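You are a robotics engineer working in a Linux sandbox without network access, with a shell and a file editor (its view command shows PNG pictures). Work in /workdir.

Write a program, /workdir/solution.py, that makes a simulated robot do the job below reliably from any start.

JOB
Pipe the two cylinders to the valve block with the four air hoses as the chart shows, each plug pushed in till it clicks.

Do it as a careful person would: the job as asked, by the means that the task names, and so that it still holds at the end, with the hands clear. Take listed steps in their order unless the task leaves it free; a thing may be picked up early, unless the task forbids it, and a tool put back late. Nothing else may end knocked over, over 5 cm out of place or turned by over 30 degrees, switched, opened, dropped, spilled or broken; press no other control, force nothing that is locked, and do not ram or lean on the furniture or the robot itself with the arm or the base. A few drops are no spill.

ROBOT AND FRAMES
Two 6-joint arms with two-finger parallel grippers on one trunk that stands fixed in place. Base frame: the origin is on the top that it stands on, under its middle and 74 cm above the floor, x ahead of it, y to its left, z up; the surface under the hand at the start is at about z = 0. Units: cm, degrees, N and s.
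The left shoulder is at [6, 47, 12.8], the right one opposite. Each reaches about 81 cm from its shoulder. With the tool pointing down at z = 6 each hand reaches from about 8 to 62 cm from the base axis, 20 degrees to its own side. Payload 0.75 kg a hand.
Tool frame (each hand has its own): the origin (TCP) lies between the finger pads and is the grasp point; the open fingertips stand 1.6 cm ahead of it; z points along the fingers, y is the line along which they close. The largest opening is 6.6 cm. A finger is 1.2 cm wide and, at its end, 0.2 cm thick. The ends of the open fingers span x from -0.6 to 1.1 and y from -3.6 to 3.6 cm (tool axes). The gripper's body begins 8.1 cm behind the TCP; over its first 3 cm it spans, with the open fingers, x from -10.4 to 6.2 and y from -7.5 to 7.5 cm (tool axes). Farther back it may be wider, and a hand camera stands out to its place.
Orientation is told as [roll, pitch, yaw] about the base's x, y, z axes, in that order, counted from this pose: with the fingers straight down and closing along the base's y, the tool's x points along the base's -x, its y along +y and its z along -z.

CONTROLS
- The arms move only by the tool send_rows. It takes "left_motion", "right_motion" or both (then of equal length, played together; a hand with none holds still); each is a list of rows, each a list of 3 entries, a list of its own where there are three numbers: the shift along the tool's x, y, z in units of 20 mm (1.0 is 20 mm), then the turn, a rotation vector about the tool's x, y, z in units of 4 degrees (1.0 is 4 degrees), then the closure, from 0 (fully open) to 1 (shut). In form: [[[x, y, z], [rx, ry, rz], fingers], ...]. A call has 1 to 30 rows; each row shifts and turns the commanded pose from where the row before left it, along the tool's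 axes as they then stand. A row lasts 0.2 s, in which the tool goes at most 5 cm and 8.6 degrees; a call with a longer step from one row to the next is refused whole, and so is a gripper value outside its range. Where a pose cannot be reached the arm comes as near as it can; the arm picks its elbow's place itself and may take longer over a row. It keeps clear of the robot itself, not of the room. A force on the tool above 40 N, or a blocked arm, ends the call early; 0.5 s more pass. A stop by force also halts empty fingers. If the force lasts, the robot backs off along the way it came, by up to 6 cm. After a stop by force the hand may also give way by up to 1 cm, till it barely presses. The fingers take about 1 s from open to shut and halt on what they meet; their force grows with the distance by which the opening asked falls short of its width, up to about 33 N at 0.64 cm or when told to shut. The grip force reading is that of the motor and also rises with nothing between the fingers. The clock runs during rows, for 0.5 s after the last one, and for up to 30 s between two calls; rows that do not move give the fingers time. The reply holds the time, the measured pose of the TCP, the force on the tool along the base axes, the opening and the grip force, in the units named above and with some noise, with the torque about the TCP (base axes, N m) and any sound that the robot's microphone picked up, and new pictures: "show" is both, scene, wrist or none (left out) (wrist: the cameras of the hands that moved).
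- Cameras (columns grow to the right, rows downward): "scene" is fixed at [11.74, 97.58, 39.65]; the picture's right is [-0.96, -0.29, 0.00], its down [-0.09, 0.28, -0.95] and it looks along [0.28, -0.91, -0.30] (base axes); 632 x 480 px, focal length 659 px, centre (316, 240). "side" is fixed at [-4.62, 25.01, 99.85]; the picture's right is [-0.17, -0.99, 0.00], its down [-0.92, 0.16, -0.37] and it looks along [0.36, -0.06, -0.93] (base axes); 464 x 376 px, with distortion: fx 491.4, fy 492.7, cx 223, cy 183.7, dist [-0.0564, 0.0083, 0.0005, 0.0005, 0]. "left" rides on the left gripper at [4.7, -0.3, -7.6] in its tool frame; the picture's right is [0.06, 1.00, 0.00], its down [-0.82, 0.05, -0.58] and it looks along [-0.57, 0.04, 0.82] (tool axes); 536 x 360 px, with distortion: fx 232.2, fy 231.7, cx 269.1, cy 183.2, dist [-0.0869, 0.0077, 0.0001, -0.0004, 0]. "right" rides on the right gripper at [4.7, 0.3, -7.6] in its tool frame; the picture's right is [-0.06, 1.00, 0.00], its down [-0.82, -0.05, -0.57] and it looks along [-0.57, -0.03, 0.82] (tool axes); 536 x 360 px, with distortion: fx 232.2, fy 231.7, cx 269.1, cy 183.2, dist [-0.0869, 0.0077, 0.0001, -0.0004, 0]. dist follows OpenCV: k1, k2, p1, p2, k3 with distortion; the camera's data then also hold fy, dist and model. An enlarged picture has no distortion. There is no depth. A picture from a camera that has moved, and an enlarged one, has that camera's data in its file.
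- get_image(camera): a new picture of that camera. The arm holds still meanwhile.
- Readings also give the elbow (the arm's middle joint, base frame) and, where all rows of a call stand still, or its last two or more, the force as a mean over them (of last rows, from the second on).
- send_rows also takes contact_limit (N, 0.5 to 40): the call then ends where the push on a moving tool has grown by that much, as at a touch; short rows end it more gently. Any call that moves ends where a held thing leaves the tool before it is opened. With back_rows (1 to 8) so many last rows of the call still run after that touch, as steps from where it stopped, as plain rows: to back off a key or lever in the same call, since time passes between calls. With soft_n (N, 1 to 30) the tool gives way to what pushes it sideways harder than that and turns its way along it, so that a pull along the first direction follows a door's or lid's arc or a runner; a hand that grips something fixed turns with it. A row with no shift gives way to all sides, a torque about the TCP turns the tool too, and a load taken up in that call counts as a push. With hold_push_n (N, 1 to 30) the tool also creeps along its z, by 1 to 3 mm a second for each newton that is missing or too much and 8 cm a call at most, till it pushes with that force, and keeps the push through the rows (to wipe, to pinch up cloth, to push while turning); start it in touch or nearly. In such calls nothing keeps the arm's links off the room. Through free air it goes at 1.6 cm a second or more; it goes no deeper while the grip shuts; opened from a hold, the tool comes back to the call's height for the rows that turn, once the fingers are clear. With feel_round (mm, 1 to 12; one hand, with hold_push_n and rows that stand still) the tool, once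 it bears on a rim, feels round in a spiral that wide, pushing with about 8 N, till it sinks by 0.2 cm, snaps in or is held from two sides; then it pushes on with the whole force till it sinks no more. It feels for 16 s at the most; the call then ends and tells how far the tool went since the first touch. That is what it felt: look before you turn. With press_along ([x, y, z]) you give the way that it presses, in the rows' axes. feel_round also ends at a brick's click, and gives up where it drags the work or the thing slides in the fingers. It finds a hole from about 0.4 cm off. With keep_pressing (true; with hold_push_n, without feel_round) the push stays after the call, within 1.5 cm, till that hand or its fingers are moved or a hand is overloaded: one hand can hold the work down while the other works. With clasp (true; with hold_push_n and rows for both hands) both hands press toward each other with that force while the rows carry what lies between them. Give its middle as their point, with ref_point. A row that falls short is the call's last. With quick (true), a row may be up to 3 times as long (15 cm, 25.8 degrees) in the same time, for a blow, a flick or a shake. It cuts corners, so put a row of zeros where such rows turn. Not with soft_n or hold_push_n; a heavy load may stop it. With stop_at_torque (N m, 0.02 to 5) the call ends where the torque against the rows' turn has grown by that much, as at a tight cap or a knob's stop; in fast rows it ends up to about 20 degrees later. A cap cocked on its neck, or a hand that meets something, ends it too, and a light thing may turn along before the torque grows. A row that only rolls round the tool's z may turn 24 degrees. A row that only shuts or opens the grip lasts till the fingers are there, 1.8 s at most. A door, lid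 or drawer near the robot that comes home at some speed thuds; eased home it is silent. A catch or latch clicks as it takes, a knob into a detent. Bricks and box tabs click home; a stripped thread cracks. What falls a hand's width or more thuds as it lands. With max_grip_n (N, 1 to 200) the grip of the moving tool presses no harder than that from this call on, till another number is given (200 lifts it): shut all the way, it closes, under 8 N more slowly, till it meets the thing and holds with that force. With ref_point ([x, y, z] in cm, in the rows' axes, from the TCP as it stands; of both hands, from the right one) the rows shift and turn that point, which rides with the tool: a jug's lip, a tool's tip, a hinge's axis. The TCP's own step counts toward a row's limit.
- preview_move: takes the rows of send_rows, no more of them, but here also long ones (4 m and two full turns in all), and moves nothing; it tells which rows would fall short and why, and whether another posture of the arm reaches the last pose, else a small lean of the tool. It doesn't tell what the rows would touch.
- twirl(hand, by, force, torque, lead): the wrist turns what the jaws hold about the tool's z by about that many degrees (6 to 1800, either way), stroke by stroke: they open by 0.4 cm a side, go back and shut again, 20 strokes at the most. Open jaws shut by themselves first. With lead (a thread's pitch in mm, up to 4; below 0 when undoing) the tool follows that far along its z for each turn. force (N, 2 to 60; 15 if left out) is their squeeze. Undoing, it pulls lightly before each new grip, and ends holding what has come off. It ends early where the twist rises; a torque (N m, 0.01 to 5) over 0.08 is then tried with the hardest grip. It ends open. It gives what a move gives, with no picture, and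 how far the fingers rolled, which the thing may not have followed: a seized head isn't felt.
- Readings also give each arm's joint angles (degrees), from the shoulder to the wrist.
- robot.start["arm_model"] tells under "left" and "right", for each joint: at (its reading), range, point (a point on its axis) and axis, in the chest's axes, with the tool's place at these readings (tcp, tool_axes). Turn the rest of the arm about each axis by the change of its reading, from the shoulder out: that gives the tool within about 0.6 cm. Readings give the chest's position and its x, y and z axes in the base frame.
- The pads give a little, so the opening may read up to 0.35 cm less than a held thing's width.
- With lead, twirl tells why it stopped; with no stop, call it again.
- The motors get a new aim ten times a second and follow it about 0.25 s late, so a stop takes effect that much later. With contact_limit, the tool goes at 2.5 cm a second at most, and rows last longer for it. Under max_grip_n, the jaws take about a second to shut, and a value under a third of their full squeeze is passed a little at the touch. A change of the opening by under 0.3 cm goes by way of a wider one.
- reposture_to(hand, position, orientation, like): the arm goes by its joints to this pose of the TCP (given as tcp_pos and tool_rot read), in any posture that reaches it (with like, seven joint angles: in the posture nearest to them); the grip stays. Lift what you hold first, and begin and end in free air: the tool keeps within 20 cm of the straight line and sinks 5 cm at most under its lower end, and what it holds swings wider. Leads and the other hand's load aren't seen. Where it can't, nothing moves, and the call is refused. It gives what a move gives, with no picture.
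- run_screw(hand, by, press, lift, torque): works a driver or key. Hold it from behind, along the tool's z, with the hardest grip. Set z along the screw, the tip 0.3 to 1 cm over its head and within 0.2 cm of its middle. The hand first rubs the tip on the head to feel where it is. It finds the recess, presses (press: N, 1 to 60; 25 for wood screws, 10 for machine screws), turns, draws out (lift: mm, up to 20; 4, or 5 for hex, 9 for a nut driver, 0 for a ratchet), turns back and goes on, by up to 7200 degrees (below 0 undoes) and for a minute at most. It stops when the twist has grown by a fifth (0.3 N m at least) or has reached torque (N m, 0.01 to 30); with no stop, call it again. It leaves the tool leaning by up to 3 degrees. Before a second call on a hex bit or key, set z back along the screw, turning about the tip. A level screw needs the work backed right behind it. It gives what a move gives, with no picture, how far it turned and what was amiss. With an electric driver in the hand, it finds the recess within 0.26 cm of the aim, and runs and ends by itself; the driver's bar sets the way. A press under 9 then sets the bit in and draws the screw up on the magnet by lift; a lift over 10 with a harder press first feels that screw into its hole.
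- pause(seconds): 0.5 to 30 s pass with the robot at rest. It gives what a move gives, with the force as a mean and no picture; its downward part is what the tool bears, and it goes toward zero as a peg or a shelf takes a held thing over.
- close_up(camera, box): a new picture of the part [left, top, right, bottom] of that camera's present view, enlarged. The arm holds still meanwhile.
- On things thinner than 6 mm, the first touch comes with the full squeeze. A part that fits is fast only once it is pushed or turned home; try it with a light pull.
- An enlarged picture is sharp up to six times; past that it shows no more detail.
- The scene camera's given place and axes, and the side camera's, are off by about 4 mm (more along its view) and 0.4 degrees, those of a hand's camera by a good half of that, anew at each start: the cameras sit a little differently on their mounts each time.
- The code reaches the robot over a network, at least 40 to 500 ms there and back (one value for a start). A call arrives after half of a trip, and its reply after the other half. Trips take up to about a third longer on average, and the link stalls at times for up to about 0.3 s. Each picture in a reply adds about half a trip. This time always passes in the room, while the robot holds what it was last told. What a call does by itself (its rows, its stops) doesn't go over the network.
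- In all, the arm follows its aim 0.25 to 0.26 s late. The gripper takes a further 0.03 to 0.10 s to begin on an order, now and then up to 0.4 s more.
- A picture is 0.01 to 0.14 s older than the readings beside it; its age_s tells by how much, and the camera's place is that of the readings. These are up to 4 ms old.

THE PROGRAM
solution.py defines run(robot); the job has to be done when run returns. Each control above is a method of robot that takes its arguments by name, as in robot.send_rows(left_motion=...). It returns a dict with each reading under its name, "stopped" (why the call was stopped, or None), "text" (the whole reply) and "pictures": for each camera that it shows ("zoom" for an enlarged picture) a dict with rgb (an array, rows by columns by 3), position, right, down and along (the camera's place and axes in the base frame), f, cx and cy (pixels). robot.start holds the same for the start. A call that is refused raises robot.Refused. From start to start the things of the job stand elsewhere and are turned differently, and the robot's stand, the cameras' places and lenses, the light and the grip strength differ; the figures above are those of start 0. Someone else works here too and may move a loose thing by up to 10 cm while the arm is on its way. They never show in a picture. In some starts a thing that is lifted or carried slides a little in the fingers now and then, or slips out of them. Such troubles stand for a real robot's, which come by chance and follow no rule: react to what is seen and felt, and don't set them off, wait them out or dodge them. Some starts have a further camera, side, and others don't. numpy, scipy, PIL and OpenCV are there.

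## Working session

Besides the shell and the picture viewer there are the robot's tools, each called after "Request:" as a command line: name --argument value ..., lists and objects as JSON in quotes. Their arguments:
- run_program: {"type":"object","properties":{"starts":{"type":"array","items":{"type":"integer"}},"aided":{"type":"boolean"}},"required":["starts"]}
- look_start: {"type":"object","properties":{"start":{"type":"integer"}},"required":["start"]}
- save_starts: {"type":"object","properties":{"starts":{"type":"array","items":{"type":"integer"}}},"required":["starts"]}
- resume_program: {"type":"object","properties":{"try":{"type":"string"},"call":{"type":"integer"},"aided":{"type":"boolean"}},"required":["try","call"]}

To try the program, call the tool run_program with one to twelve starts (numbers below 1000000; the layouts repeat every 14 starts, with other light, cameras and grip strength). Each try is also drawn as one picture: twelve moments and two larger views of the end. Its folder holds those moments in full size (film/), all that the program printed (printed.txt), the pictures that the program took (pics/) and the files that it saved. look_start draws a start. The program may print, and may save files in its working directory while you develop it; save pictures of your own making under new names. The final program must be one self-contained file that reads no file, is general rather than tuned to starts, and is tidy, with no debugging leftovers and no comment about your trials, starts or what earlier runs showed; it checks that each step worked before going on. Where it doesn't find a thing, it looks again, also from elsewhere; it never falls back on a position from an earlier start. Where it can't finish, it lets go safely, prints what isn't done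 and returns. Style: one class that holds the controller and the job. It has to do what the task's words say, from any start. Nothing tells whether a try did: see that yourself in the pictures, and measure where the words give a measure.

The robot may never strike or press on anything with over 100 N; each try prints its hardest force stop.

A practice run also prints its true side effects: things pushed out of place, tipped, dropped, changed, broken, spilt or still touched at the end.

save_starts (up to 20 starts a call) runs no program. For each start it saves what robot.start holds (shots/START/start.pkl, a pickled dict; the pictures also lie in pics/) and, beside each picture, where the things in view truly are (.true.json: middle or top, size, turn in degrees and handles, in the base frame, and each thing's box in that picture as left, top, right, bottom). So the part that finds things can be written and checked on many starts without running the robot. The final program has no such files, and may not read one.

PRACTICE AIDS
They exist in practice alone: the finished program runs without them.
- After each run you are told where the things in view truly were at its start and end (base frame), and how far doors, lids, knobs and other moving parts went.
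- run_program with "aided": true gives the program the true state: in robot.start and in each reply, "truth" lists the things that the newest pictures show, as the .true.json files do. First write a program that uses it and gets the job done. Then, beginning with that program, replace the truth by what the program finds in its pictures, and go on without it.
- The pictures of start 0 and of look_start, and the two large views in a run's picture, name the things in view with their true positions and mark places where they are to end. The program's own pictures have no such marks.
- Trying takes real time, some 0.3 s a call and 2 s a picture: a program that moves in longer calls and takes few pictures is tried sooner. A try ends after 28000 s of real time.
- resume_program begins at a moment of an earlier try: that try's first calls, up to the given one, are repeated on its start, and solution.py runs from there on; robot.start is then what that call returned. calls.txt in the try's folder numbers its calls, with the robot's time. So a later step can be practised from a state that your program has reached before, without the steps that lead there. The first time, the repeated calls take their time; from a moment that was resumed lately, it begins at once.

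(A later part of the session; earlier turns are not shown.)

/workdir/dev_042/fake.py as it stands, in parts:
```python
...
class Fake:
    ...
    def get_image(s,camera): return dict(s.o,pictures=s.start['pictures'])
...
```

Request:
run_program --starts '[100,101,102,103,104,105,106,107,108,109,110,111]'

```text
start 100: the program ran to its end; ended at 562 s after 336 calls; force stops 0; side effects: none; picture: runs/043_start100/film.png
truly, at the start (base frame, cm): blue air hose middle [51.5, 8.7, 0.4]; blue hose plug middle [48.3, 29.4, 0.6], turned -167.0 degrees; blue hose plug middle [53.8, -12.1, 0.6], turned 7.0 degrees; yellow air hose middle [40.9, 7.4, 0.3]; yellow hose plug middle [41.3, 28.4, 0.6], turned -1.0 degrees; yellow hose plug middle [40.4, -13.6, 0.6], turned 179.0 degrees; red air hose middle [50.7, 19.4, 0.3]; red hose plug middle [50.1, 40.1, 0.6], turned 6.0 degrees; red hose plug middle [50.6, -1.4, 0.6], turned -171.0 degrees; black air hose middle [43.9, 20.4, 0.3]; black hose plug middle [43.7, 41.4, 0.7], turned -179.0 degrees; black hose plug middle [44.2, -0.6, 0.7], turned 1.0 degrees; plug-in relay middle [36.8, -37.2, 2.0], turned -90.0 degrees; relay unit chassis middle [35.3, -56.0, 4.1], turned -90.0 degrees; power converter middle [30.8, -37.2, 1.8], turned -90.0 degrees; plug-in relay middle [36.8, -32.4, 2.0], turned -90.0 degrees
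truly, at the end (base frame, cm): blue air hose middle [36.7, 21.8, 8.4]; blue hose plug middle [28.3, 20.3, 5.9], turned -14.0 degrees; blue hose plug middle [34.0, 31.5, 5.9], turned 13.0 degrees; yellow air hose middle [25.0, 4.1, 8.5]; yellow hose plug middle [28.3, 16.7, 5.9], turned -16.0 degrees; yellow hose plug middle [27.5, -1.5, 5.8], turned 105.0 degrees; red air hose middle [24.4, 17.8, 8.1]; red hose plug middle [27.5, 31.4, 5.9], turned -106.0 degrees; red hose plug middle [28.3, 13.1, 5.9], turned 149.0 degrees; black air hose middle [37.9, 3.6, 9.5]; black hose plug middle [34.0, -1.6, 5.9], turned -38.0 degrees; black hose plug middle [28.3, 9.5, 5.9], turned 103.0 degrees; terminal plug middle [24.8, -34.0, 1.7], turned -90.0 degrees; power converter middle [30.8, -37.2, 1.8], turned -90.0 degrees; logic card middle [30.8, -32.4, 2.3], turned -90.0 degrees; plug-in relay middle [36.8, -37.2, 2.0], turned -90.0 degrees

start 101: the program ran to its end; ended at 579 s after 320 calls; force stops 0; side effects: none; picture: runs/043_start101/film.png
truly, at the start (base frame, cm): blue air hose middle [45.2, 23.9, 0.3]; blue hose plug middle [48.9, 44.6, 0.6], turned 170.0 degrees; blue hose plug middle [41.8, 3.2, 0.6], turned -9.0 degrees; yellow air hose middle [36.4, 24.7, 0.3]; yellow hose plug middle [35.2, 45.6, 0.6], turned 3.0 degrees; yellow hose plug middle [37.3, 3.7, 0.6], turned -177.0 degrees; red air hose middle [44.5, 9.0, 0.4]; red hose plug middle [43.8, 30.0, 0.7], turned -159.0 degrees; red hose plug middle [43.7, -11.9, 0.6], turned -4.0 degrees; black air hose middle [41.8, 16.9, 0.3]; black hose plug middle [43.4, 37.8, 0.7], turned 175.0 degrees; black hose plug middle [40.4, -4.1, 0.7], turned -3.0 degrees; plug-in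 relay middle [31.8, -22.8, 2.0], turned -90.0 degrees; red fuse middle [25.8, -22.8, 1.9], turned -90.0 degrees; terminal plug middle [19.8, -26.0, 1.7], turned -90.0 degrees; plug-in relay middle [31.8, -27.6, 2.0], turned -90.0 degrees
truly, at the end (base frame, cm): blue air hose middle [32.0, 22.2, 9.5]; blue hose plug middle [23.2, 20.4, 5.9], turned -35.0 degrees; blue hose plug middle [29.0, 31.5, 5.9], turned 46.0 degrees; yellow air hose middle [18.9, 4.2, 9.2]; yellow hose plug middle [23.3, 16.7, 5.9], turned -20.0 degrees; yellow hose plug middle [22.4, -1.5, 5.9], turned 94.0 degrees; red air hose middle [19.5, 18.5, 7.9]; red hose plug middle [22.6, 31.5, 5.9], turned 25.0 degrees; red hose plug middle [23.3, 13.1, 5.9], turned -15.0 degrees; black air hose middle [32.7, 3.7, 9.7]; black hose plug middle [28.9, -1.5, 5.8], turned -36.0 degrees; black hose plug middle [23.3, 9.5, 5.9], turned 107.0 degrees; power converter middle [25.8, -37.2, 1.8], turned -90.0 degrees; plug-in relay middle [31.8, -37.2, 2.0], turned -90.0 degrees; logic card middle [25.8, -32.4, 2.3], turned -90.0 degrees; terminal plug middle [19.8, -34.0, 1.7], turned -90.0 degrees

start 102: the program ran to its end; ended at 567 s after 444 calls; force stops 0; side effects: none; picture: runs/043_start102/film.png
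truly, at the start (base frame, cm): blue air hose middle [41.7, 24.6, 0.5]; blue hose plug middle [38.6, 45.0, 0.7], turned 14.0 degrees; blue hose plug middle [38.8, 4.2, 0.7], turned 168.0 degrees; yellow air hose middle [39.7, 7.8, 0.4]; yellow hose plug middle [34.8, 27.7, 0.6], turned 26.0 degrees; yellow hose plug middle [40.5, -13.1, 0.6], turned -179.0 degrees; red air hose middle [47.7, 21.4, 0.4]; red hose plug middle [50.6, 42.0, 0.7], turned 176.0 degrees; red hose plug middle [45.5, 0.7, 0.6], turned -5.0 degrees; black air hose middle [38.0, 13.6, 0.4]; black hose plug middle [46.9, 32.2, 0.7], turned 147.0 degrees; black hose plug middle [36.0, -6.6, 0.6], turned 7.0 degrees; plug-in relay middle [31.8, -22.8, 2.0], turned -90.0 degrees; red fuse middle [25.8, -22.8, 1.9], turned -90.0 degrees; terminal plug middle [19.8, -26.0, 1.7], turned -90.0 degrees; plug-in relay middle [31.8, -27.6, 2.0], turned -90.0 degrees
truly, at the end (base frame, cm): blue air hose middle [30.1, 21.3, 7.6]; blue hose plug middle [23.2, 20.4, 5.9], turned 128.0 degrees; blue hose plug middle [29.0, 31.5, 5.9], turned -149.0 degrees; yellow air hose middle [27.7, 4.3, 9.0]; yellow hose plug middle [23.3, 16.7, 5.9], turned -23.0 degrees; yellow hose plug middle [22.5, -1.6, 5.9], turned 64.0 degrees; red air hose middle [26.6, 19.4, 8.4]; red hose plug middle [23.3, 13.1, 5.9], turned -23.0 degrees; red hose plug middle [22.6, 31.5, 5.9], turned 179.0 degrees; black air hose middle [30.6, 0.7, 9.4]; black hose plug middle [28.9, -1.6, 5.9], turned 162.0 degrees; black hose plug middle [23.3, 9.5, 5.9], turned -80.0 degrees; power converter middle [25.8, -37.2, 1.8], turned -90.0 degrees; logic card middle [25.8, -32.4, 2.3], turned -90.0 degrees; plug-in relay middle [31.8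, -37.2, 2.0], turned -90.0 degrees; terminal plug middle [19.8, -34.0, 1.7], turned -90.0 degrees
At 449 s: the fingers are blocked on their way down

start 103: the program ran to its end; ended at 896 s after 480 calls; force stops 0; side effects: none; picture: runs/043_start103/film.png
truly, at the start (base frame, cm): blue air hose middle [47.0, 8.8, 0.4]; blue hose plug middle [42.5, 29.0, 0.6], turned -158.0 degrees; blue hose plug middle [52.3, -11.0, 0.7], turned 14.0 degrees; yellow air hose middle [36.9, 22.0, 0.3]; yellow hose plug middle [37.1, 43.0, 0.6], turned -1.0 degrees; yellow hose plug middle [36.5, 1.0, 0.6], turned 179.0 degrees; red air hose middle [46.2, 20.1, 0.3]; red hose plug middle [45.8, 41.0, 0.6], turned 2.0 degrees; red hose plug middle [46.4, -0.9, 0.6], turned -179.0 degrees; black air hose middle [40.4, 20.5, 0.3]; black hose plug middle [40.6, 41.4, 0.7], turned 179.0 degrees; black hose plug middle [40.1, -0.5, 0.7], turned -1.0 degrees; plug-in relay middle [31.8, -37.2, 2.0], turned -90.0 degrees; relay unit chassis middle [30.3, -56.0, 4.1], turned -90.0 degrees; plug-in relay middle [31.8, -32.4, 2.0], turned -90.0 degrees; power converter middle [25.8, -37.2, 1.8], turned -90.0 degrees
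truly, at the end (base frame, cm): blue air hose middle [26.9, 21.3, 9.0]; blue hose plug middle [23.3, 20.3, 5.9], turned 126.0 degrees; blue hose plug middle [29.0, 31.5, 5.9], turned 42.0 degrees; yellow air hose middle [28.4, 4.9, 9.3]; yellow hose plug middle [23.3, 16.7, 5.9], turned -19.0 degrees; yellow hose plug middle [22.5, -1.6, 5.8], turned 73.0 degrees; red air hose middle [17.9, 18.3, 8.8]; red hose plug middle [22.5, 31.4, 5.9], turned -119.0 degrees; red hose plug middle [23.2, 13.2, 5.9], turned 111.0 degrees; black air hose middle [31.8, 1.2, 9.4]; black hose plug middle [28.9, -1.5, 5.8], turned -37.0 degrees; black hose plug middle [23.3, 9.5, 5.9], turned 149.0 degrees; power converter middle [25.8, -37.2, 1.8], turned -90.0 degrees; logic card middle [25.8, -32.4, 2.3], turned -90.0 degrees; plug-in relay middle [31.8, -37.2, 2.0], turned -90.0 degrees; terminal plug middle [19.8, -34.0, 1.7], turned -90.0 degrees
At 175 s: the hose could not be taken
At 207 s: the hose could not be taken
At 238 s: the hose could not be taken

start 104: the program ran to its end; ended at 462 s after 340 calls; force stops 0; side effects: none; picture: runs/043_start104/film.png
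truly, at the start (base frame, cm): blue air hose middle [34.4, 24.4, 0.4]; blue hose plug middle [30.4, 45.0, 0.6], turned -168.0 degrees; blue hose plug middle [38.2, 3.8, 0.6], turned 6.0 degrees; yellow air hose middle [31.4, 15.0, 0.3]; yellow hose plug middle [29.4, 35.8, 0.6], turned 12.0 degrees; yellow hose plug middle [31.5, -6.0, 0.6], turned -180.0 degrees; red air hose middle [39.9, 14.1, 0.3]; red hose plug middle [40.0, 35.1, 0.6], turned 0.0 degrees; red hose plug middle [39.7, -6.9, 0.6], turned 180.0 degrees; black air hose middle [35.4, 15.2, 0.3]; black hose plug middle [36.7, 36.1, 0.6], turned 178.0 degrees; black hose plug middle [34.7, -5.7, 0.6], turned -1.0 degrees; leaflet middle [52.2, -63.0, 13.3], turned -90.0 degrees; plug-in relay middle [26.8, -37.2, 2.0], turned -90.0 degrees; main board middle [38.8, -30.0, 2.5], turned -90.0 degrees; relay unit chassis middle [25.3, -56.0, 4.1], turned -90.0 degrees
truly, at the end (base frame, cm): blue air hose middle [25.4, 20.9, 11.7]; blue hose plug middle [18.3, 20.3, 5.9], turned -111.0 degrees; blue hose plug middle [24.0, 31.5, 5.9], turned 106.0 degrees; yellow air hose middle [14.7, 4.7, 11.5]; yellow hose plug middle [18.3, 16.7, 5.9], turned -16.0 degrees; yellow hose plug middle [17.6, -1.5, 5.9], turned 31.0 degrees; red air hose middle [23.6, 21.0, 11.1]; red hose plug middle [17.5, 31.4, 6.0], turned 29.0 degrees; red hose plug middle [18.2, 13.1, 5.9], turned 148.0 degrees; black air hose middle [27.1, 3.3, 6.4]; black hose plug middle [23.9, -1.5, 5.9], turned -37.0 degrees; black hose plug middle [18.3, 9.7, 5.9], turned 112.0 degrees; plug-in relay middle [26.8, -37.2, 2.0], turned -90.0 degrees; power converter middle [20.8, -37.2, 1.8], turned -90.0 degrees; plug-in relay middle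 [26.8, -32.4, 2.0], turned -90.0 degrees; logic card middle [20.8, -32.4, 2.3], turned -90.0 degrees

start 105: the program ran to its end; ended at 630 s after 399 calls; force stops 0; side effects: none; picture: runs/043_start105/film.png
truly, at the start (base frame, cm): blue air hose middle [48.4, 15.0, 0.3]; blue hose plug middle [48.5, 36.0, 0.6], turned -180.0 degrees; blue hose plug middle [48.5, -6.0, 0.6], turned 0.0 degrees; yellow air hose middle [41.0, 15.4, 0.3]; yellow hose plug middle [41.0, 36.4, 0.6], turned 0.0 degrees; yellow hose plug middle [40.8, -5.6, 0.6], turned 180.0 degrees; red air hose middle [51.8, 15.0, 0.3]; red hose plug middle [51.7, 36.0, 0.6], turned 0.0 degrees; red hose plug middle [51.7, -6.0, 0.6], turned 180.0 degrees; black air hose middle [44.9, 19.3, 0.3]; black hose plug middle [44.8, 40.3, 0.7], turned -180.0 degrees; black hose plug middle [45.1, -1.7, 0.7], turned 0.0 degrees; red fuse middle [30.8, -22.8, 1.9], turned -90.0 degrees; plug-in relay middle [36.8, -22.8, 2.0], turned -90.0 degrees; terminal plug middle [24.8, -26.0, 1.7], turned -90.0 degrees; yellow fuse middle [30.8, -27.6, 1.9], turned -90.0 degrees
truly, at the end (base frame, cm): blue air hose middle [37.0, 21.8, 9.7]; blue hose plug middle [28.3, 20.3, 5.9], turned -32.0 degrees; blue hose plug middle [34.0, 31.5, 5.9], turned 30.0 degrees; yellow air hose middle [25.4, 3.4, 8.4]; yellow hose plug middle [28.3, 16.7, 5.9], turned -19.0 degrees; yellow hose plug middle [27.6, -1.6, 5.9], turned 82.0 degrees; red air hose middle [33.4, 24.1, 10.3]; red hose plug middle [27.6, 31.6, 5.9], turned -106.0 degrees; red hose plug middle [28.2, 13.1, 5.9], turned 146.0 degrees; black air hose middle [37.7, 3.7, 10.5]; black hose plug middle [33.9, -1.5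, 5.8], turned -26.0 degrees; black hose plug middle [28.3, 9.5, 5.9], turned 104.0 degrees; power converter middle [30.8, -37.2, 1.8], turned -90.0 degrees; terminal plug middle [24.8, -34.0, 1.7], turned -90.0 degrees; logic card middle [30.8, -32.4, 2.3], turned -90.0 degrees; plug-in relay middle [36.8, -37.2, 2.0], turned -90.0 degrees

start 106: the program ran to its end; ended at 581 s after 423 calls; force stops 0; side effects: none; picture: runs/043_start106/film.png
truly, at the start (base frame, cm): blue air hose middle [41.9, 23.6, 0.3]; blue hose plug middle [42.3, 44.6, 0.6], turned 179.0 degrees; blue hose plug middle [41.7, 2.6, 0.6], turned -1.0 degrees; yellow air hose middle [35.5, 15.7, 0.3]; yellow hose plug middle [35.1, 36.7, 0.6], turned 1.0 degrees; yellow hose plug middle [35.7, -5.3, 0.6], turned -179.0 degrees; red air hose middle [46.6, 8.8, 0.3]; red hose plug middle [45.2, 29.7, 0.6], turned 4.0 degrees; red hose plug middle [47.8, -12.1, 0.6], turned -177.0 degrees; black air hose middle [40.4, 10.0, 0.3]; black hose plug middle [40.0, 31.0, 0.7], turned -179.0 degrees; black hose plug middle [40.7, -10.9, 0.7], turned 1.0 degrees; plug-in relay middle [31.8, -37.2, 2.0], turned -90.0 degrees; relay unit chassis middle [30.3, -56.0, 4.1], turned -90.0 degrees; plug-in relay middle [31.8, -32.4, 2.0], turned -90.0 degrees; power converter middle [25.8, -37.2, 1.8], turned -90.0 degrees
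truly, at the end (base frame, cm): blue air hose middle [30.8, 21.4, 7.1]; blue hose plug middle [23.3, 20.3, 5.9], turned -30.0 degrees; blue hose plug middle [29.0, 31.5, 5.9], turned 21.0 degrees; yellow air hose middle [19.5, 4.5, 8.9]; yellow hose plug middle [23.3, 16.7, 5.9], turned -20.0 degrees; yellow hose plug middle [22.4, -1.5, 5.9], turned 80.0 degrees; red air hose middle [28.1, 22.8, 8.9]; red hose plug middle [22.6, 31.5, 5.9], turned -83.0 degrees; red hose plug middle [23.2, 13.1, 5.9], turned 130.0 degrees; black air hose middle [32.8, 3.1, 9.7]; black hose plug middle [28.9, -1.5, 5.8], turned -30.0 degrees; black hose plug middle [23.4, 9.5, 5.9], turned 86.0 degrees; power converter middle [25.8, -37.2, 1.8], turned -90.0 degrees; logic card middle [25.8, -32.4, 2.3], turned -90.0 degrees; plug-in relay middle [31.8, -37.2, 2.0], turned -90.0 degrees; terminal plug middle [19.8, -34.0, 1.7], turned -90.0 degrees

start 107: the program ran to its end; ended at 640 s after 479 calls; force stops 0; side effects: none; picture: runs/043_start107/film.png
truly, at the start (base frame, cm): blue air hose middle [51.1, 8.7, 0.3]; blue hose plug middle [48.7, 29.5, 0.6], turned -173.0 degrees; blue hose plug middle [53.6, -12.1, 0.6], turned 6.0 degrees; yellow air hose middle [39.6, 23.5, 0.3]; yellow hose plug middle [37.3, 44.3, 0.6], turned 6.0 degrees; yellow hose plug middle [41.6, 2.6, 0.6], turned -174.0 degrees; red air hose middle [47.7, 21.9, 0.3]; red hose plug middle [44.8, 42.7, 0.6], turned -171.0 degrees; red hose plug middle [49.1, 1.0, 0.6], turned -1.0 degrees; black air hose middle [47.2, 11.2, 0.3]; black hose plug middle [44.4, 32.0, 0.7], turned -173.0 degrees; black hose plug middle [49.9, -9.6, 0.7], turned 8.0 degrees; plug-in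 relay middle [36.8, -22.8, 2.0], turned -90.0 degrees; red fuse middle [30.8, -22.8, 1.9], turned -90.0 degrees; plug-in relay middle [36.8, -27.6, 2.0], turned -90.0 degrees; yellow fuse middle [30.8, -27.6, 1.9], turned -90.0 degrees
truly, at the end (base frame, cm): blue air hose middle [37.0, 21.8, 9.8]; blue hose plug middle [28.3, 20.3, 5.9], turned -38.0 degrees; blue hose plug middle [34.0, 31.5, 5.9], turned 41.0 degrees; yellow air hose middle [33.8, 5.0, 9.2]; yellow hose plug middle [28.3, 16.7, 5.9], turned -14.0 degrees; yellow hose plug middle [27.6, -1.6, 5.9], turned 108.0 degrees; red air hose middle [33.7, 23.9, 10.4]; red hose plug middle [27.6, 31.5, 5.9], turned -94.0 degrees; red hose plug middle [28.3, 13.1, 5.9], turned 153.0 degrees; black air hose middle [37.1, 1.7, 8.7]; black hose plug middle [33.9, -1.6, 5.9], turned -27.0 degrees; black hose plug middle [28.3, 9.5, 5.8], turned 124.0 degrees; terminal plug middle [24.8, -34.0, 1.7], turned -90.0 degrees; power converter middle [30.8, -37.2, 1.8], turned -90.0 degrees; logic card middle [30.8, -32.4, 2.3], turned -90.0 degrees; plug-in relay middle [36.8, -37.2, 2.0], turned -90.0 degrees
At 132 s: the fingers are blocked on their way down
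At 161 s: the fingers are blocked on their way down

start 108: the program ran to its end; ended at 2582 s after 1424 calls; force stops 19, the hardest at 57 N; side effects: none; picture: runs/043_start108/film.png
truly, at the start (base frame, cm): blue air hose middle [47.8, 4.8, 0.3]; blue hose plug middle [48.0, 25.8, 0.6], turned 179.0 degrees; blue hose plug middle [47.9, -16.2, 0.6], turned 0.0 degrees; yellow air hose middle [42.2, 22.7, 0.3]; yellow hose plug middle [47.0, 43.0, 0.6], turned -11.0 degrees; yellow hose plug middle [39.3, 2.1, 0.6], turned -178.0 degrees; red air hose middle [52.8, 20.4, 0.4]; red hose plug middle [55.3, 41.1, 0.7], turned 176.0 degrees; red hose plug middle [50.8, -0.3, 0.7], turned -4.0 degrees; black air hose middle [42.8, 23.5, 0.3]; black hose plug middle [41.9, 44.5, 0.6], turned 180.0 degrees; black hose plug middle [44.3, 2.7, 0.6], turned -4.0 degrees; plug-in relay middle [36.8, -22.8, 2.0], turned -90.0 degrees; red fuse middle [30.8, -22.8, 1.9], turned -90.0 degrees; plug-in relay middle [36.8, -27.6, 2.0], turned -90.0 degrees; yellow fuse middle [30.8, -27.6, 1.9], turned -90.0 degrees
truly, at the end (base frame, cm): blue air hose middle [37.0, 22.0, 10.7]; blue hose plug middle [28.3, 20.3, 5.9], turned -37.0 degrees; blue hose plug middle [34.0, 31.5, 5.9], turned 30.0 degrees; yellow air hose middle [25.0, 3.9, 8.4]; yellow hose plug middle [28.3, 16.7, 5.9], turned -22.0 degrees; yellow hose plug middle [27.5, -1.6, 5.8], turned 110.0 degrees; red air hose middle [51.9, 51.5, -3.3]; red hose plug middle [58.5, 38.1, 1.3], turned 49.0 degrees; red hose plug middle [51.1, 58.7, -18.1], turned 35.0 degrees; black air hose middle [37.6, 3.5, 9.8]; black hose plug middle [33.8, -1.5, 5.9], turned -24.0 degrees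; black hose plug middle [28.3, 9.6, 5.8], turned 85.0 degrees; terminal plug middle [24.8, -34.0, 1.7], turned -90.0 degrees; power converter middle [30.8, -37.2, 1.8], turned -90.0 degrees; logic card middle [30.8, -32.4, 2.3], turned -90.0 degrees; plug-in relay middle [36.8, -37.2, 2.0], turned -90.0 degrees
n row 18 (left hand): the force on the tool passed its limit at 54 N (the readings are from after the stop); the commanded pose is now the measured one
At 1256 s: no red plug was found within reach
At 1291 s: stopped in row 18 (left hand): the force on the tool passed its limit at 56 N (the readings are from after the stop); the commanded pose is now the measured one
At 1320 s: stopped in row 15 (left hand): the force on the tool passed its limit at 46 N (the readings are from after the stop); the commanded pose is now the measured one
At 1354 s: stopped in row 18 (left hand): the force on the tool passed its limit at 48 N (the readings are from after the stop); the commanded pose is now the measured one
At 1392 s: stopped in row 18 (left hand): the force on the tool passed its limit at 47 N (the readings are from after the stop); the commanded pose is now the measured one
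At 1445 s: no red plug was found within reach
At 1459 s: stopped in row 16 (left hand): the force on the tool passed its limit at 49 N (the readings are from after the stop); the commanded pose is now the measured one
At 1472 s: stopped in row 17 (left hand): the force on the tool passed its limit at 44 N (the readings are from after the stop); the commanded pose is now the measured one
At 1489 s: stopped in row 17 (left hand): the force on the tool passed its limit at 43 N (the readings are from after the stop); the commanded pose is now the measured one
At 1522 s: stopped in row 18 (left hand): the force on the tool passed its limit at 57 N (the readings are from after the stop); the commanded pose is now the measured one
At 1568 s: no red plug was found within reach
At 1678 s: the chart could not be held
At 1721 s: the chart could not be held
At 1764 s: the chart could not be held
At 1784 s: the hose could not be taken
At 1898 s: no red plug was found within reach
At 1945 s: no red plug was found within reach
At 1992 s: no red plug was found within reach
At 2039 s: no red plug was found within reach
At 2086 s: no red plug was found within reach
At 2132 s: no red plug was found within reach
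At 2179 s: no red plug was found within reach
At 2226 s: no red plug was found within reach
At 2274 s: no red plug was found within reach
At 2320 s: no red plug was found within reach
At 2367 s: no red plug was found within reach
At 2414 s: no red plug was found within reach
At 2461 s: no red plug was found within reach
At 2514 s: no red plug was found within reach
Not done: the plugs for 3, LID UP

start 109: the program ran to its end; ended at 588 s after 415 calls; force stops 0; side effects: none; picture: runs/043_start109/film.png
truly, at the start (base frame, cm): blue air hose middle [44.1, 6.8, 0.3]; blue hose plug middle [43.0, 27.7, 0.6], turned -177.0 degrees; blue hose plug middle [45.4, -14.2, 0.6], turned 3.0 degrees; yellow air hose middle [35.5, 14.9, 1.4]; yellow hose plug middle [31.8, 34.9, 1.9], turned -104.0 degrees; yellow hose plug middle [36.7, -5.9, 0.6], turned 0.0 degrees; red air hose middle [47.7, 21.4, 0.4]; red hose plug middle [50.2, 42.1, 0.7], turned -16.0 degrees; red hose plug middle [45.5, 0.7, 0.7], turned 173.0 degrees; black air hose middle [38.0, 23.2, 0.3]; black hose plug middle [36.0, 44.1, 0.6], turned -171.0 degrees; black hose plug middle [40.0, 2.3, 0.6], turned 5.0 degrees; plug-in relay middle [31.8, -22.8, 2.0], turned -90.0 degrees; red fuse middle [25.8, -22.8, 1.9], turned -90.0 degrees; air line chart middle [58.2, 15.0, 13.3], turned -90.0 degrees; terminal plug middle [19.8, -26.0, 1.7], turned -90.0 degrees
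truly, at the end (base frame, cm): blue air hose middle [31.6, 21.6, 9.0]; blue hose plug middle [23.3, 20.3, 5.9], turned -23.0 degrees; blue hose plug middle [29.0, 31.5, 5.9], turned 5.0 degrees; yellow air hose middle [20.0, 4.0, 8.6]; yellow hose plug middle [23.2, 16.7, 5.9], turned -93.0 degrees; yellow hose plug middle [22.5, -1.5, 5.8], turned -167.0 degrees; red air hose middle [18.6, 19.8, 10.5]; red hose plug middle [22.5, 31.4, 5.9], turned 57.0 degrees; red hose plug middle [23.3, 13.1, 5.9], turned 8.0 degrees; black air hose middle [32.7, 3.9, 10.3]; black hose plug middle [28.9, -1.6, 5.8], turned -26.0 degrees; black hose plug middle [23.3, 9.5, 5.9], turned 103.0 degrees; power converter middle [25.8, -37.2, 1.8], turned -90.0 degrees; plug-in relay middle [31.8, -37.2, 2.0], turned -90.0 degrees; logic card middle [25.8, -32.4, 2.3], turned -90.0 degrees; terminal plug middle [19.8, -34.0, 1.7], turned -90.0 degrees

start 110: the program ran to its end; ended at 611 s after 322 calls; force stops 0; side effects: none; picture: runs/043_start110/film.png
truly, at the start (base frame, cm): blue air hose middle [38.4, 15.0, 0.3]; blue hose plug middle [38.5, 36.0, 0.6], turned 180.0 degrees; blue hose plug middle [38.5, -6.0, 0.6], turned 0.0 degrees; yellow air hose middle [29.7, 7.4, 0.3]; yellow hose plug middle [30.9, 28.3, 0.6], turned -4.0 degrees; yellow hose plug middle [28.3, -13.6, 0.6], turned 176.0 degrees; red air hose middle [41.8, 15.0, 0.3]; red hose plug middle [41.7, 36.0, 0.6], turned 0.0 degrees; red hose plug middle [41.7, -6.0, 0.6], turned 180.0 degrees; black air hose middle [34.4, 21.0, 0.3]; black hose plug middle [32.5, 41.9, 0.7], turned -175.0 degrees; black hose plug middle [36.4, 0.1, 0.7], turned 5.0 degrees; plug-in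 relay middle [26.8, -22.8, 2.0], turned -90.0 degrees; red fuse middle [20.8, -22.8, 1.9], turned -90.0 degrees; air line chart middle [53.2, 15.0, 13.3], turned -90.0 degrees; plug-in relay middle [26.8, -27.6, 2.0], turned -90.0 degrees
truly, at the end (base frame, cm): blue air hose middle [25.9, 21.3, 11.1]; blue hose plug middle [18.3, 20.3, 5.9], turned -18.0 degrees; blue hose plug middle [24.0, 31.5, 6.0], turned 17.0 degrees; yellow air hose middle [14.5, 4.7, 11.4]; yellow hose plug middle [18.3, 16.7, 5.9], turned -18.0 degrees; yellow hose plug middle [17.5, -1.5, 5.8], turned -9.0 degrees; red air hose middle [23.6, 21.2, 10.2]; red hose plug middle [17.6, 31.4, 5.9], turned 23.0 degrees; red hose plug middle [18.3, 13.1, 5.9], turned 161.0 degrees; black air hose middle [27.2, 3.0, 7.1]; black hose plug middle [23.9, -1.5, 5.9], turned -31.0 degrees; black hose plug middle [18.3, 9.6, 5.9], turned 89.0 degrees; plug-in relay middle [26.8, -37.2, 2.0], turned -90.0 degrees; power converter middle [20.8, -37.2, 1.8], turned -90.0 degrees; plug-in relay middle [26.8, -32.4, 2.0], turned -90.0 degrees; logic card middle [20.8, -32.4, 2.3], turned -90.0 degrees
At 263 s: the plug sits too awkwardly in the fingers

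start 111: the program ran to its end; ended at 491 s after 355 calls; force stops 0; side effects: none; picture: runs/043_start111/film.png
truly, at the start (base frame, cm): blue air hose middle [43.4, 15.0, 0.3]; blue hose plug middle [43.2, 35.9, 0.6], turned -175.0 degrees; blue hose plug middle [43.6, -6.0, 0.6], turned 1.0 degrees; yellow air hose middle [36.5, 13.3, 0.3]; yellow hose plug middle [36.2, 34.3, 0.6], turned 0.0 degrees; yellow hose plug middle [36.6, -7.7, 0.6], turned -180.0 degrees; red air hose middle [41.1, 27.0, 0.4]; red hose plug middle [40.8, 47.7, 0.6], turned -172.0 degrees; red hose plug middle [41.0, 6.2, 0.6], turned 7.0 degrees; black air hose middle [40.0, 15.0, 0.3]; black hose plug middle [40.0, 36.0, 0.7], turned -180.0 degrees; black hose plug middle [40.0, -6.0, 0.7], turned 1.0 degrees; red fuse middle [25.8, -22.8, 1.9], turned -90.0 degrees; plug-in relay middle [31.8, -22.8, 2.0], turned -90.0 degrees; air line chart middle [58.2, 15.0, 13.3], turned -90.0 degrees; terminal plug middle [19.8, -26.0, 1.7], turned -90.0 degrees
truly, at the end (base frame, cm): blue air hose middle [32.3, 22.2, 8.8]; blue hose plug middle [23.3, 20.3, 5.9], turned -32.0 degrees; blue hose plug middle [29.0, 31.5, 6.0], turned 62.0 degrees; yellow air hose middle [19.3, 4.5, 9.2]; yellow hose plug middle [23.3, 16.7, 5.9], turned -15.0 degrees; yellow hose plug middle [22.5, -1.5, 5.8], turned 79.0 degrees; red air hose middle [18.8, 17.9, 8.7]; red hose plug middle [22.5, 31.4, 5.9], turned -106.0 degrees; red hose plug middle [23.2, 13.1, 5.9], turned 132.0 degrees; black air hose middle [32.7, 3.4, 9.6]; black hose plug middle [28.9, -1.6, 5.9], turned -24.0 degrees; black hose plug middle [23.3, 9.5, 5.9], turned 78.0 degrees; power converter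 middle [25.8, -37.2, 1.8], turned -90.0 degrees; logic card middle [25.8, -32.4, 2.3], turned -90.0 degrees; plug-in relay middle [31.8, -37.2, 2.0], turned -90.0 degrees; terminal plug middle [19.8, -34.0, 1.7], turned -90.0 degrees
```

```bash
cd /workdir; cp solution.py solution_043.py; cp -r dev dev_043; cat runs/043_start108/printed.txt | cut -c1-170 | head -40; ls runs/043_start108 runs/043_start108/film; head -150 runs/043_start108/calls.txt | cut -c1-150
```

```text
At 128 s: stopped in row 3 (right hand): the arm was blocked; the commanded pose is now the measured one
At 544 s: stopped in row 19 (left hand): the force on the tool passed its limit at 43 N (the readings are from after the stop); the commanded pose is now the measured one
At 594 s: no red plug was found within reach
At 634 s: stopped in row 20 (left hand): the force on the tool passed its limit at 40 N (the readings are from after the stop); the commanded pose is now the measured one
At 683 s: no red plug was found within reach
At 708 s: stopped in row 18 (left hand): the force on the tool passed its limit at 40 N (the readings are from after the stop); the commanded pose is now the measured one
At 758 s: no red plug was found within reach
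At 772 s: stopped in row 18 (left hand): the force on the tool passed its limit at 41 N (the readings are from after the stop); the commanded pose is now the measured one
At 812 s: stopped in row 20 (left hand): the force on the tool passed its limit at 44 N (the readings are from after the stop); the commanded pose is now the measured one
At 863 s: no red plug was found within reach
At 914 s: no red plug was found within reach
At 955 s: stopped in row 20 (left hand): the force on the tool passed its limit at 45 N (the readings are from after the stop); the commanded pose is now the measured one
At 970 s: stopped in row 18 (left hand): the force on the tool passed its limit at 40 N (the readings are from after the stop); the commanded pose is now the measured one
At 1031 s: no red plug was found within reach
At 1073 s: stopped in row 20 (left hand): the force on the tool passed its limit at 40 N (the readings are from after the stop); the commanded pose is now the measured on
At 1162 s: stopped in row 17 (left hand): the force on the tool passed its limit at 45 N (the readings are from after the stop); the commanded pose is now the measured on
At 1177 s: stopped in row 15 (left hand): the force on the tool passed its limit at 43 N (the readings are from after the stop); the commanded pose is now the measured on
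At 1210 s: stopped in row 18 (left hand): the force on the tool passed its limit at 54 N (the readings are from after the stop); the commanded pose is now the measured on
At 1256 s: no red plug was found within reach
At 1291 s: stopped in row 18 (left hand): the force on the tool passed its limit at 56 N (the readings are from after the stop); the commanded pose is now the measured on
At 1320 s: stopped in row 15 (left hand): the force on the tool passed its limit at 46 N (the readings are from after the stop); the commanded pose is now the measured on
At 1354 s: stopped in row 18 (left hand): the force on the tool passed its limit at 48 N (the readings are from after the stop); the commanded pose is now the measured on
At 1392 s: stopped in row 18 (left hand): the force on the tool passed its limit at 47 N (the readings are from after the stop); the commanded pose is now the measured on
At 1445 s: no red plug was found within reach
At 1459 s: stopped in row 16 (left hand): the force on the tool passed its limit at 49 N (the readings are from after the stop); the commanded pose is now the measured on
At 1472 s: stopped in row 17 (left hand): the force on the tool passed its limit at 44 N (the readings are from after the stop); the commanded pose is now the measured on
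At 1489 s: stopped in row 17 (left hand): the force on the tool passed its limit at 43 N (the readings are from after the stop); the commanded pose is now the measured on
At 1522 s: stopped in row 18 (left hand): the force on the tool passed its limit at 57 N (the readings are from after the stop); the commanded pose is now the measured on
At 1568 s: no red plug was found within reach
At 1678 s: the chart could not be held
At 1721 s: the chart could not be held
At 1764 s: the chart could not be held
At 1784 s: the hose could not be taken
At 1898 s: no red plug was found within reach
At 1945 s: no red plug was found within reach
At 1992 s: no red plug was found within reach
At 2039 s: no red plug was found within reach
At 2086 s: no red plug was found within reach
At 2132 s: no red plug was found within reach
At 2179 s: no red plug was found within reach
runs/043_start108:
calls.txt
film
film.png
pics
printed.txt
solution.py

runs/043_start108/film:
00_0s.png
01_52s.png
02_104s.png
03_238s.png
04_368s.png
05_582s.png
06_812s.png
07_1008s.png
08_1250s.png
09_1709s.png
10_2110s.png
11_2582s.png
1 3.4 s send_rows
2 5.7 s send_rows
3 5.9 s get_image
4 8.3 s send_rows
5 8.6 s get_image
6 11.0 s send_rows
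7 11.3 s get_image
8 14.1 s send_rows
9 14.4 s get_image
10 17.4 s send_rows
11 17.7 s get_image
12 21.2 s send_rows
13 21.4 s get_image
14 23.2 s send_rows
15 23.4 s get_image
16 26.5 s send_rows
17 26.7 s close_up
18 30.8 s send_rows
19 31.1 s get_image
20 34.1 s send_rows
21 34.3 s get_image
22 40.3 s send_rows
23 40.5 s get_image
24 46.1 s send_rows
25 47.8 s send_rows
26 48.8 s send_rows
27 49.8 s send_rows
28 50.8 s send_rows
29 51.8 s send_rows
30 52.9 s send_rows
31 53.9 s send_rows
32 54.8 s send_rows
33 62.1 s send_rows
34 63.1 s send_rows
35 67.9 s send_rows
36 70.3 s send_rows
37 72.4 s send_rows
38 74.2 s send_rows
39 75.1 s send_rows
40 76.3 s send_rows
41 77.5 s send_rows
42 78.8 s send_rows
43 80.2 s send_rows
44 81.5 s send_rows
45 82.9 s send_rows
46 84.1 s send_rows
47 85.2 s send_rows
48 86.4 s send_rows
49 87.5 s send_rows
50 88.7 s send_rows
51 89.9 s send_rows
52 90.8 s send_rows
53 92.0 s send_rows
54 93.0 s send_rows
55 94.3 s send_rows
56 95.7 s send_rows
57 97.0 s send_rows
58 98.0 s send_rows
59 99.4 s send_rows
60 100.3 s send_rows
61 101.5 s send_rows
62 102.7 s send_rows
63 103.6 s send_rows
64 105.0 s send_rows
65 106.0 s send_rows
66 107.6 s send_rows
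67 108.6 s send_rows
68 109.9 s send_rows
69 111.3 s send_rows
70 112.2 s send_rows
71 113.9 s send_rows
72 114.8 s send_rows
73 117.6 s send_rows
74 119.3 s send_rows
75 121.5 s send_rows
76 123.2 s send_rows
77 128.1 s send_rows
78 129.0 s send_rows
79 130.2 s send_rows
80 131.5 s send_rows
81 135.9 s send_rows
82 136.1 s get_image
83 138.8 s send_rows
84 139.1 s get_image
85 141.8 s send_rows
86 142.1 s get_image
87 143.9 s send_rows
88 144.2 s get_image
89 148.8 s send_rows
90 149.0 s get_image
91 149.7 s close_up
92 152.3 s send_rows
93 152.5 s close_up
94 154.0 s send_rows
95 154.9 s send_rows
96 155.9 s send_rows
97 156.8 s send_rows
98 158.0 s send_rows
99 159.3 s send_rows
100 159.6 s close_up
101 167.4 s send_rows
102 169.8 s send_rows
103 175.9 s send_rows
104 176.2 s close_up
105 178.3 s send_rows
106 178.6 s close_up
107 180.2 s send_rows
108 180.4 s close_up
109 182.0 s send_rows
110 183.0 s send_rows
111 183.9 s send_rows
112 184.9 s send_rows
113 185.9 s send_rows
114 186.8 s send_rows
115 196.8 s send_rows
116 197.8 s send_rows
117 198.8 s send_rows
118 199.9 s send_rows
119 201.3 s send_rows
120 202.6 s send_rows
121 206.6 s send_rows
122 206.8 s get_image
123 212.0 s send_rows
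124 212.2 s get_image
125 213.0 s close_up
126 215.2 s send_rows
127 215.5 s close_up
128 216.9 s send_rows
129 218.1 s send_rows
130 219.1 s send_rows
131 220.1 s send_rows
132 221.4 s send_rows
133 222.8 s send_rows
134 223.0 s close_up
135 224.5 s send_rows
136 224.8 s close_up
137 231.4 s send_rows
138 231.7 s close_up
139 233.8 s send_rows
140 234.0 s close_up
141 235.6 s send_rows
142 235.9 s close_up
143 237.4 s send_rows
144 238.4 s send_rows
145 239.4 s send_rows
146 240.3 s send_rows
147 241.2 s send_rows
148 242.2 s send_rows
149 243.1 s send_rows
150 244.1 s send_rows
```

View /workdir/runs/043_start108/film.png

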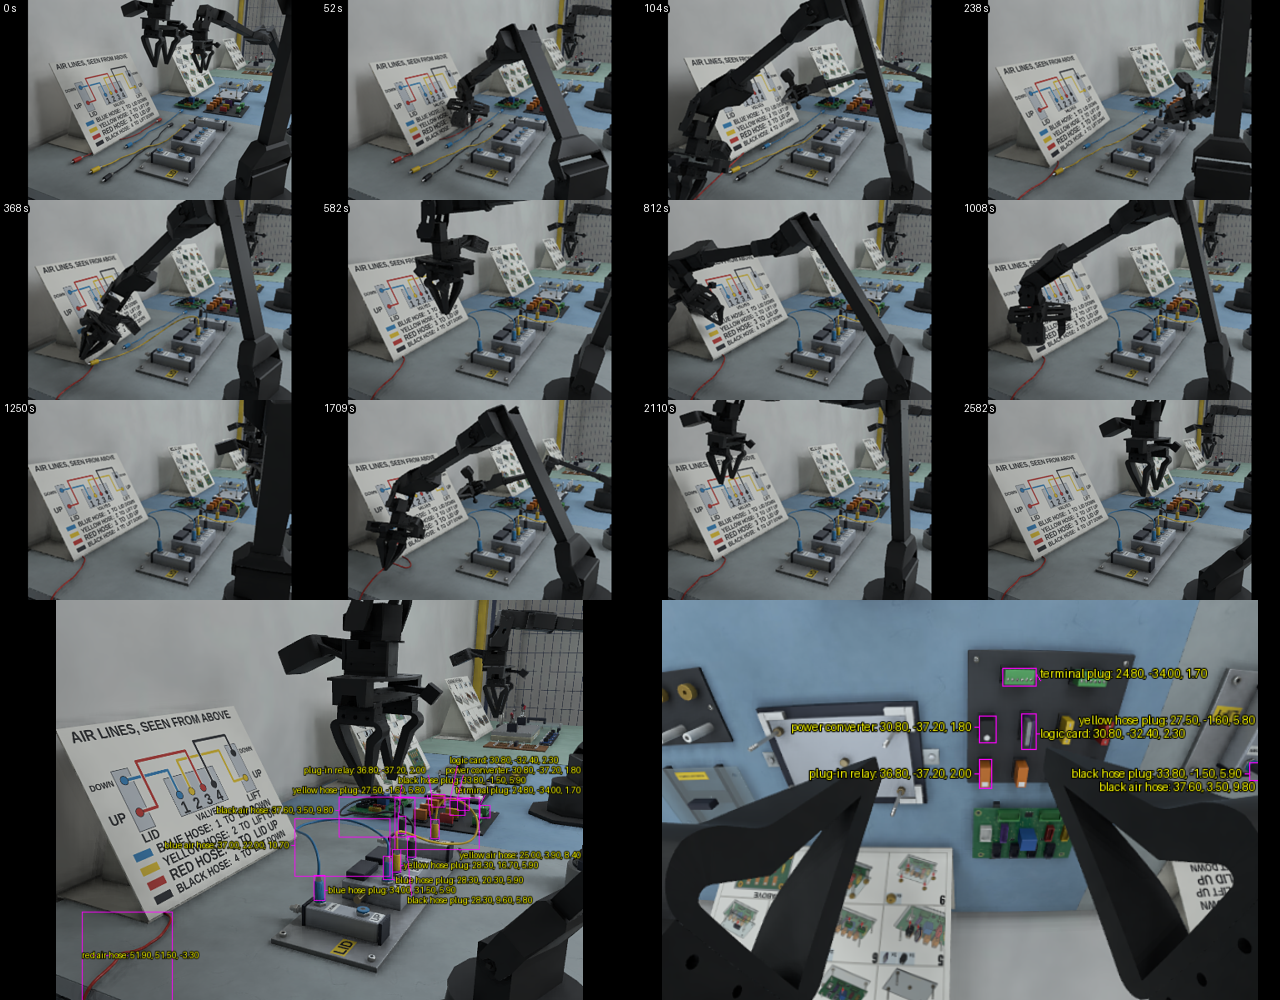

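```bash
cd /workdir; cat > solution.py <<'E'
def run(robot):
    print(robot.start['text'][:1500])
    for c in ('scene','right','left','side'):
        try: robot.get_image(camera=c)
        except Exception as e: print(c,e)
E
ls runs/043_start108/pics | head -60 | tr '\n' ' '; grep -h "leave_chart" runs/04[012]_start*/trace.txt | cut -c1-130 | tail -45
```

```text
000_left.json 000_left.png 000_right.json 000_right.png 000_scene.json 000_scene.png 000_side.json 000_side.png 004_left.json 004_left.png 006_left.json 006_left.png 009_left.json 009_left.png 011_left.json 011_left.png 014_left.json 014_left.png 016_left.json 016_left.png 019_left.json 019_left.png 021_zoom.json 021_zoom.png 024_left.json 024_left.png 026_left.json 026_left.png 029_left.json 029_left.png 1001_left.json 1001_left.png 1027_left.json 1027_left.png 102_left.json 102_left.png 104_left.json 104_left.png 1052_left.json 1052_left.png 1066_left.json 1066_left.png 1068_zoom.json 1068_zoom.png 106_left.json 106_left.png 1070_zoom.json 1070_zoom.png 1073_zoom.json 1073_zoom.png 1075_zoom.json 1075_zoom.png 1077_zoom.json 1077_zoom.png 1079_zoom.json 1079_zoom.png 1081_zoom.json 1081_zoom.png 1083_zoom.json 1083_zoom.png 501 leave_chart<draw_out 743.3 [ 30.74 -17.78   9.29] F [5.6, 3.7, -1.0] w 0.34 R  
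502 leave_chart<draw_out 745.0 [ 30.58 -17.83   9.01] F [2.5, 1.1, -1.3] w 6.58 R  
503 leave_chart<draw_out 747.0 [ 29.53 -27.36   8.76] F [4.9, 2.6, -3.4] w 6.58 R  
504 leave_chart<draw_out 748.6 [ 25.23 -27.34  18.08] F [5.2, 1.4, -3.3] w 6.58 R  
505 rest<leave_chart 753.5 [  4.83 -55.47  25.4 ] F [3.5, 0.5, 1.6] w 6.58 R  
68 leave_chart<draw_out 120.5 [30.75 17.86  8.91] F [2.3, 1.6, -3.8] w 0.31   
69 leave_chart<draw_out 122.0 [30.74 17.8   8.91] F [2.6, -0.4, -2.2] w 6.61   
70 leave_chart<draw_out 124.2 [29.55 27.15  9.71] F [-4.7, -2.3, 2.9] w 6.61   
71 leave_chart<draw_out 125.9 [25.47 27.01 17.59] F [4.7, 1.6, -2.5] w 6.61   
72 rest<leave_chart 131.0 [ 1.28 25.53 25.43] F [2.3, -0.3, 1.7] w 6.61   
74 leave_chart<draw_out 117.9 [ 30.73 -17.74   9.07] F [6.8, 2.8, -1.7] w 0.26 R  
75 leave_chart<draw_out 119.6 [ 30.7  -17.75   8.82] F [4.9, 2.4, -1.9] w 6.58 R  
76 leave_chart<draw_out 121.7 [ 29.61 -27.14   8.76] F [5.9, 2.0, -2.8] w 6.58 R  
77 leave_chart<draw_out 123.4 [ 25.12 -27.11  18.32] F [5.9, 2.4, -2.4] w 6.58 R  
78 rest<leave_chart 128.3 [  0.01 -55.44  25.67] F [4.0, 0.7, 2.6] w 6.58 R  
71 leave_chart<draw_out 123.2 [30.75 17.49  8.92] F [2.6, 1.4, -3.1] w 0.33   
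72 leave_chart<draw_out 125.0 [30.78 17.48  8.91] F [1.9, 0.5, -2.8] w 6.55   
73 leave_chart<draw_out 127.2 [29.66 27.13  9.6 ] F [-4.2, -1.0, 1.9] w 6.55   
74 leave_chart<draw_out 128.9 [25.3  26.9  17.88] F [5.4, 2.8, -3.1] w 6.55   
75 rest<leave_chart 134.0 [ 1.34 25.77 25.32] F [2.1, -1.6, 1.9] w 6.55   
71 leave_chart<draw_out 108.7 [ 27.62 -14.06  11.79] F [-12.2, -0.1, -0.8] w 0.28 R  
72 leave_chart<draw_out 110.4 [ 31.04 -17.94  12.1 ] F [3.7, 1.7, -0.6] w 6.59 R  
73 leave_chart<draw_out 112.4 [ 29.68 -27.36   8.64] F [9.1, 2.3, -4.2] w 6.59 R  
74 leave_chart<draw_out 114.0 [ 25.1  -26.93  18.37] F [8.0, 2.2, -2.9] w 6.59 R  
75 rest<leave_chart 118.8 [ -6.69 -55.31  25.38] F [2.5, 0.7, 1.6] w 6.59 R  
106 leave_chart<draw_out 167.1 [ 28.21 -15.3   11.27] F [-10.0, -5.5, 1.2] w 0.26 R  
107 leave_chart<draw_out 169.6 [ 28.29 -15.38  11.22] F [2.6, 1.6, -0.8] w 6.61 R  
108 leave_chart<draw_out 171.5 [ 29.62 -23.06   7.7 ] F [10.4, 4.3, -4.1] w 6.61 R  
109 leave_chart<draw_out 173.1 [ 25.25 -22.86  18.13] F [8.6, 2.7, -2.4] w 6.61 R  
110 rest<leave_chart 178.0 [ -6.89 -55.14  25.61] F [2.9, 0.3, 2.1] w 6.61 R  
73 leave_chart<draw_out 113.2 [ 30.84 -17.7    9.08] F [6.1, 2.5, -1.7] w 0.3 R  
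74 leave_chart<draw_out 115.4 [ 30.85 -17.69   9.1 ] F [-1.8, -1.3, 0.6] w 6.57 R  
75 leave_chart<draw_out 117.5 [ 29.13 -26.8    8.59] F [5.6, 2.2, -3.5] w 6.57 R  
76 leave_chart<draw_out 119.1 [ 25.01 -27.06  18.19] F [5.0, 1.3, -2.0] w 6.57 R  
77 rest<leave_chart 124.2 [  0.95 -55.29  25.44] F [2.3, 0.8, 0.6] w 6.57 R  
66 leave_chart<draw_out 109.0 [ 30.86 -17.95   9.  ] F [5.9, 2.9, -1.2] w 0.34 R  
67 leave_chart<draw_out 111.6 [ 30.87 -17.94   9.02] F [-2.5, -1.4, 0.5] w 6.55 R  
68 leave_chart<draw_out 113.8 [ 29.34 -26.95   8.42] F [5.8, 2.3, -4.4] w 6.55 R  
69 leave_chart<draw_out 115.5 [ 24.86 -26.96  18.23] F [5.2, 2.2, -2.8] w 6.55 R  
70 rest<leave_chart 120.5 [  1.22 -55.32  25.54] F [2.6, 0.7, 2.6] w 6.55 R  
65 leave_chart<draw_out 126.9 [30.56 17.56  9.01] F [2.6, 1.0, -3.6] w 0.3   
66 leave_chart<draw_out 128.8 [30.57 17.55  8.96] F [3.6, -0.1, -2.7] w 6.6   
67 leave_chart<draw_out 131.2 [29.44 27.13  9.6 ] F [-5.1, -1.9, 1.7] w 6.6   
68 leave_chart<draw_out 133.2 [25.23 26.65 17.61] F [5.5, 1.2, -2.7] w 6.6   
69 rest<leave_chart 138.5 [ 1.52 26.05 25.37] F [2.5, -1.6, 1.4] w 6.6   
```

Request:
resume_program --try "043_start108" --call 77

```text
start 108: the program ran to its end; ended at 126 s after 4 calls; force stops 0; side effects: al red hose is still touched; picture: runs/044_start108/film.png
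truly, at the start (base frame, cm): blue air hose middle [47.8, 4.8, 0.3]; blue hose plug middle [48.0, 25.8, 0.6], turned 179.0 degrees; blue hose plug middle [47.9, -16.2, 0.6], turned 0.0 degrees; yellow air hose middle [42.2, 22.7, 0.3]; yellow hose plug middle [47.0, 43.0, 0.6], turned -11.0 degrees; yellow hose plug middle [39.3, 2.1, 0.6], turned -178.0 degrees; red air hose middle [52.8, 20.4, 0.4]; red hose plug middle [55.3, 41.1, 0.7], turned 176.0 degrees; red hose plug middle [50.8, -0.3, 0.7], turned -4.0 degrees; black air hose middle [42.8, 23.5, 0.3]; black hose plug middle [41.9, 44.5, 0.6], turned 180.0 degrees; black hose plug middle [44.3, 2.7, 0.6], turned -4.0 degrees; plug-in relay middle [36.8, -22.8, 2.0], turned -90.0 degrees; red fuse middle [30.8, -22.8, 1.9], turned -90.0 degrees; plug-in relay middle [36.8, -27.6, 2.0], turned -90.0 degrees; yellow fuse middle [30.8, -27.6, 1.9], turned -90.0 degrees
truly, at the end (base frame, cm): blue air hose middle [44.2, 7.2, 0.3]; blue hose plug middle [45.7, 28.1, 0.6], turned 1.0 degrees; blue hose plug middle [40.7, -13.5, 0.7], turned 168.0 degrees; yellow air hose middle [42.1, 23.8, 0.4]; yellow hose plug middle [39.5, 3.0, 0.6], turned 176.0 degrees; red air hose middle [43.1, 55.9, 0.7]; red hose plug middle [40.0, 67.1, -4.3], turned 130.0 degrees; black air hose middle [41.9, 24.6, 0.3]; black hose plug middle [43.0, 45.5, 0.7], turned 176.0 degrees; black hose plug middle [40.8, 3.6, 0.6], turned -4.0 degrees; terminal plug middle [24.8, -34.0, 1.7], turned -90.0 degrees; power converter middle [30.8, -37.2, 1.8], turned -90.0 degrees; logic card middle [30.8, -32.4, 2.3], turned -90.0 degrees; terminal plug middle [24.8, -26.0, 1.7], turned -90.0 degrees; yellow fuse middle [30.8, -27.6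, 1.9], turned -90.0 degrees; plug-in relay middle [36.8, -37.2, 2.0], turned -90.0 degrees
time: 124.3
left_tcp_pos: [41.03, 64.01, 2.61]
left_tool_rot: [-5.4, 27.2, -83.5]
left_ft_force: [-0.9, -0.5, -0.1]
left_wrist_torque: [-0.05, -0.08, -0.02]
left_gripper_width: 0.16
left_gripper_force: 33.0
left_joint angles: [-12.2, 19.2, 0.0, 109.8, -32.8, 58.7, -75.2]
left_elbow: [20.99, 50.69, 39.31]
right_tcp_pos: [23.47, -36.55, 26.83]
right_tool_rot: [2.4, 0.4, 13.0]
right_ft_force: [3.2, 1.8, 1.6]
right_wrist_torque: [0.16, -0.07, -0.03]
right_gripper_width: 6.61
right_gripper_force: 0.0
right_joint angles: [28.5, -29.0, 0.0, 109.7, 2.4, 99.2, 15.9]
right_elbow: [-1.87, -51.46, 41.98]
right joints allow a turn about the tool's z of: [150.0, -190.0]
chest position: [-0.01, 0.01, 12.8]
chest axes: [[1.0, 0.0, 0.0], [0.0, 1.0, 0.0], [0.0, 0.0, 1.0]]
stops so far: 2
```

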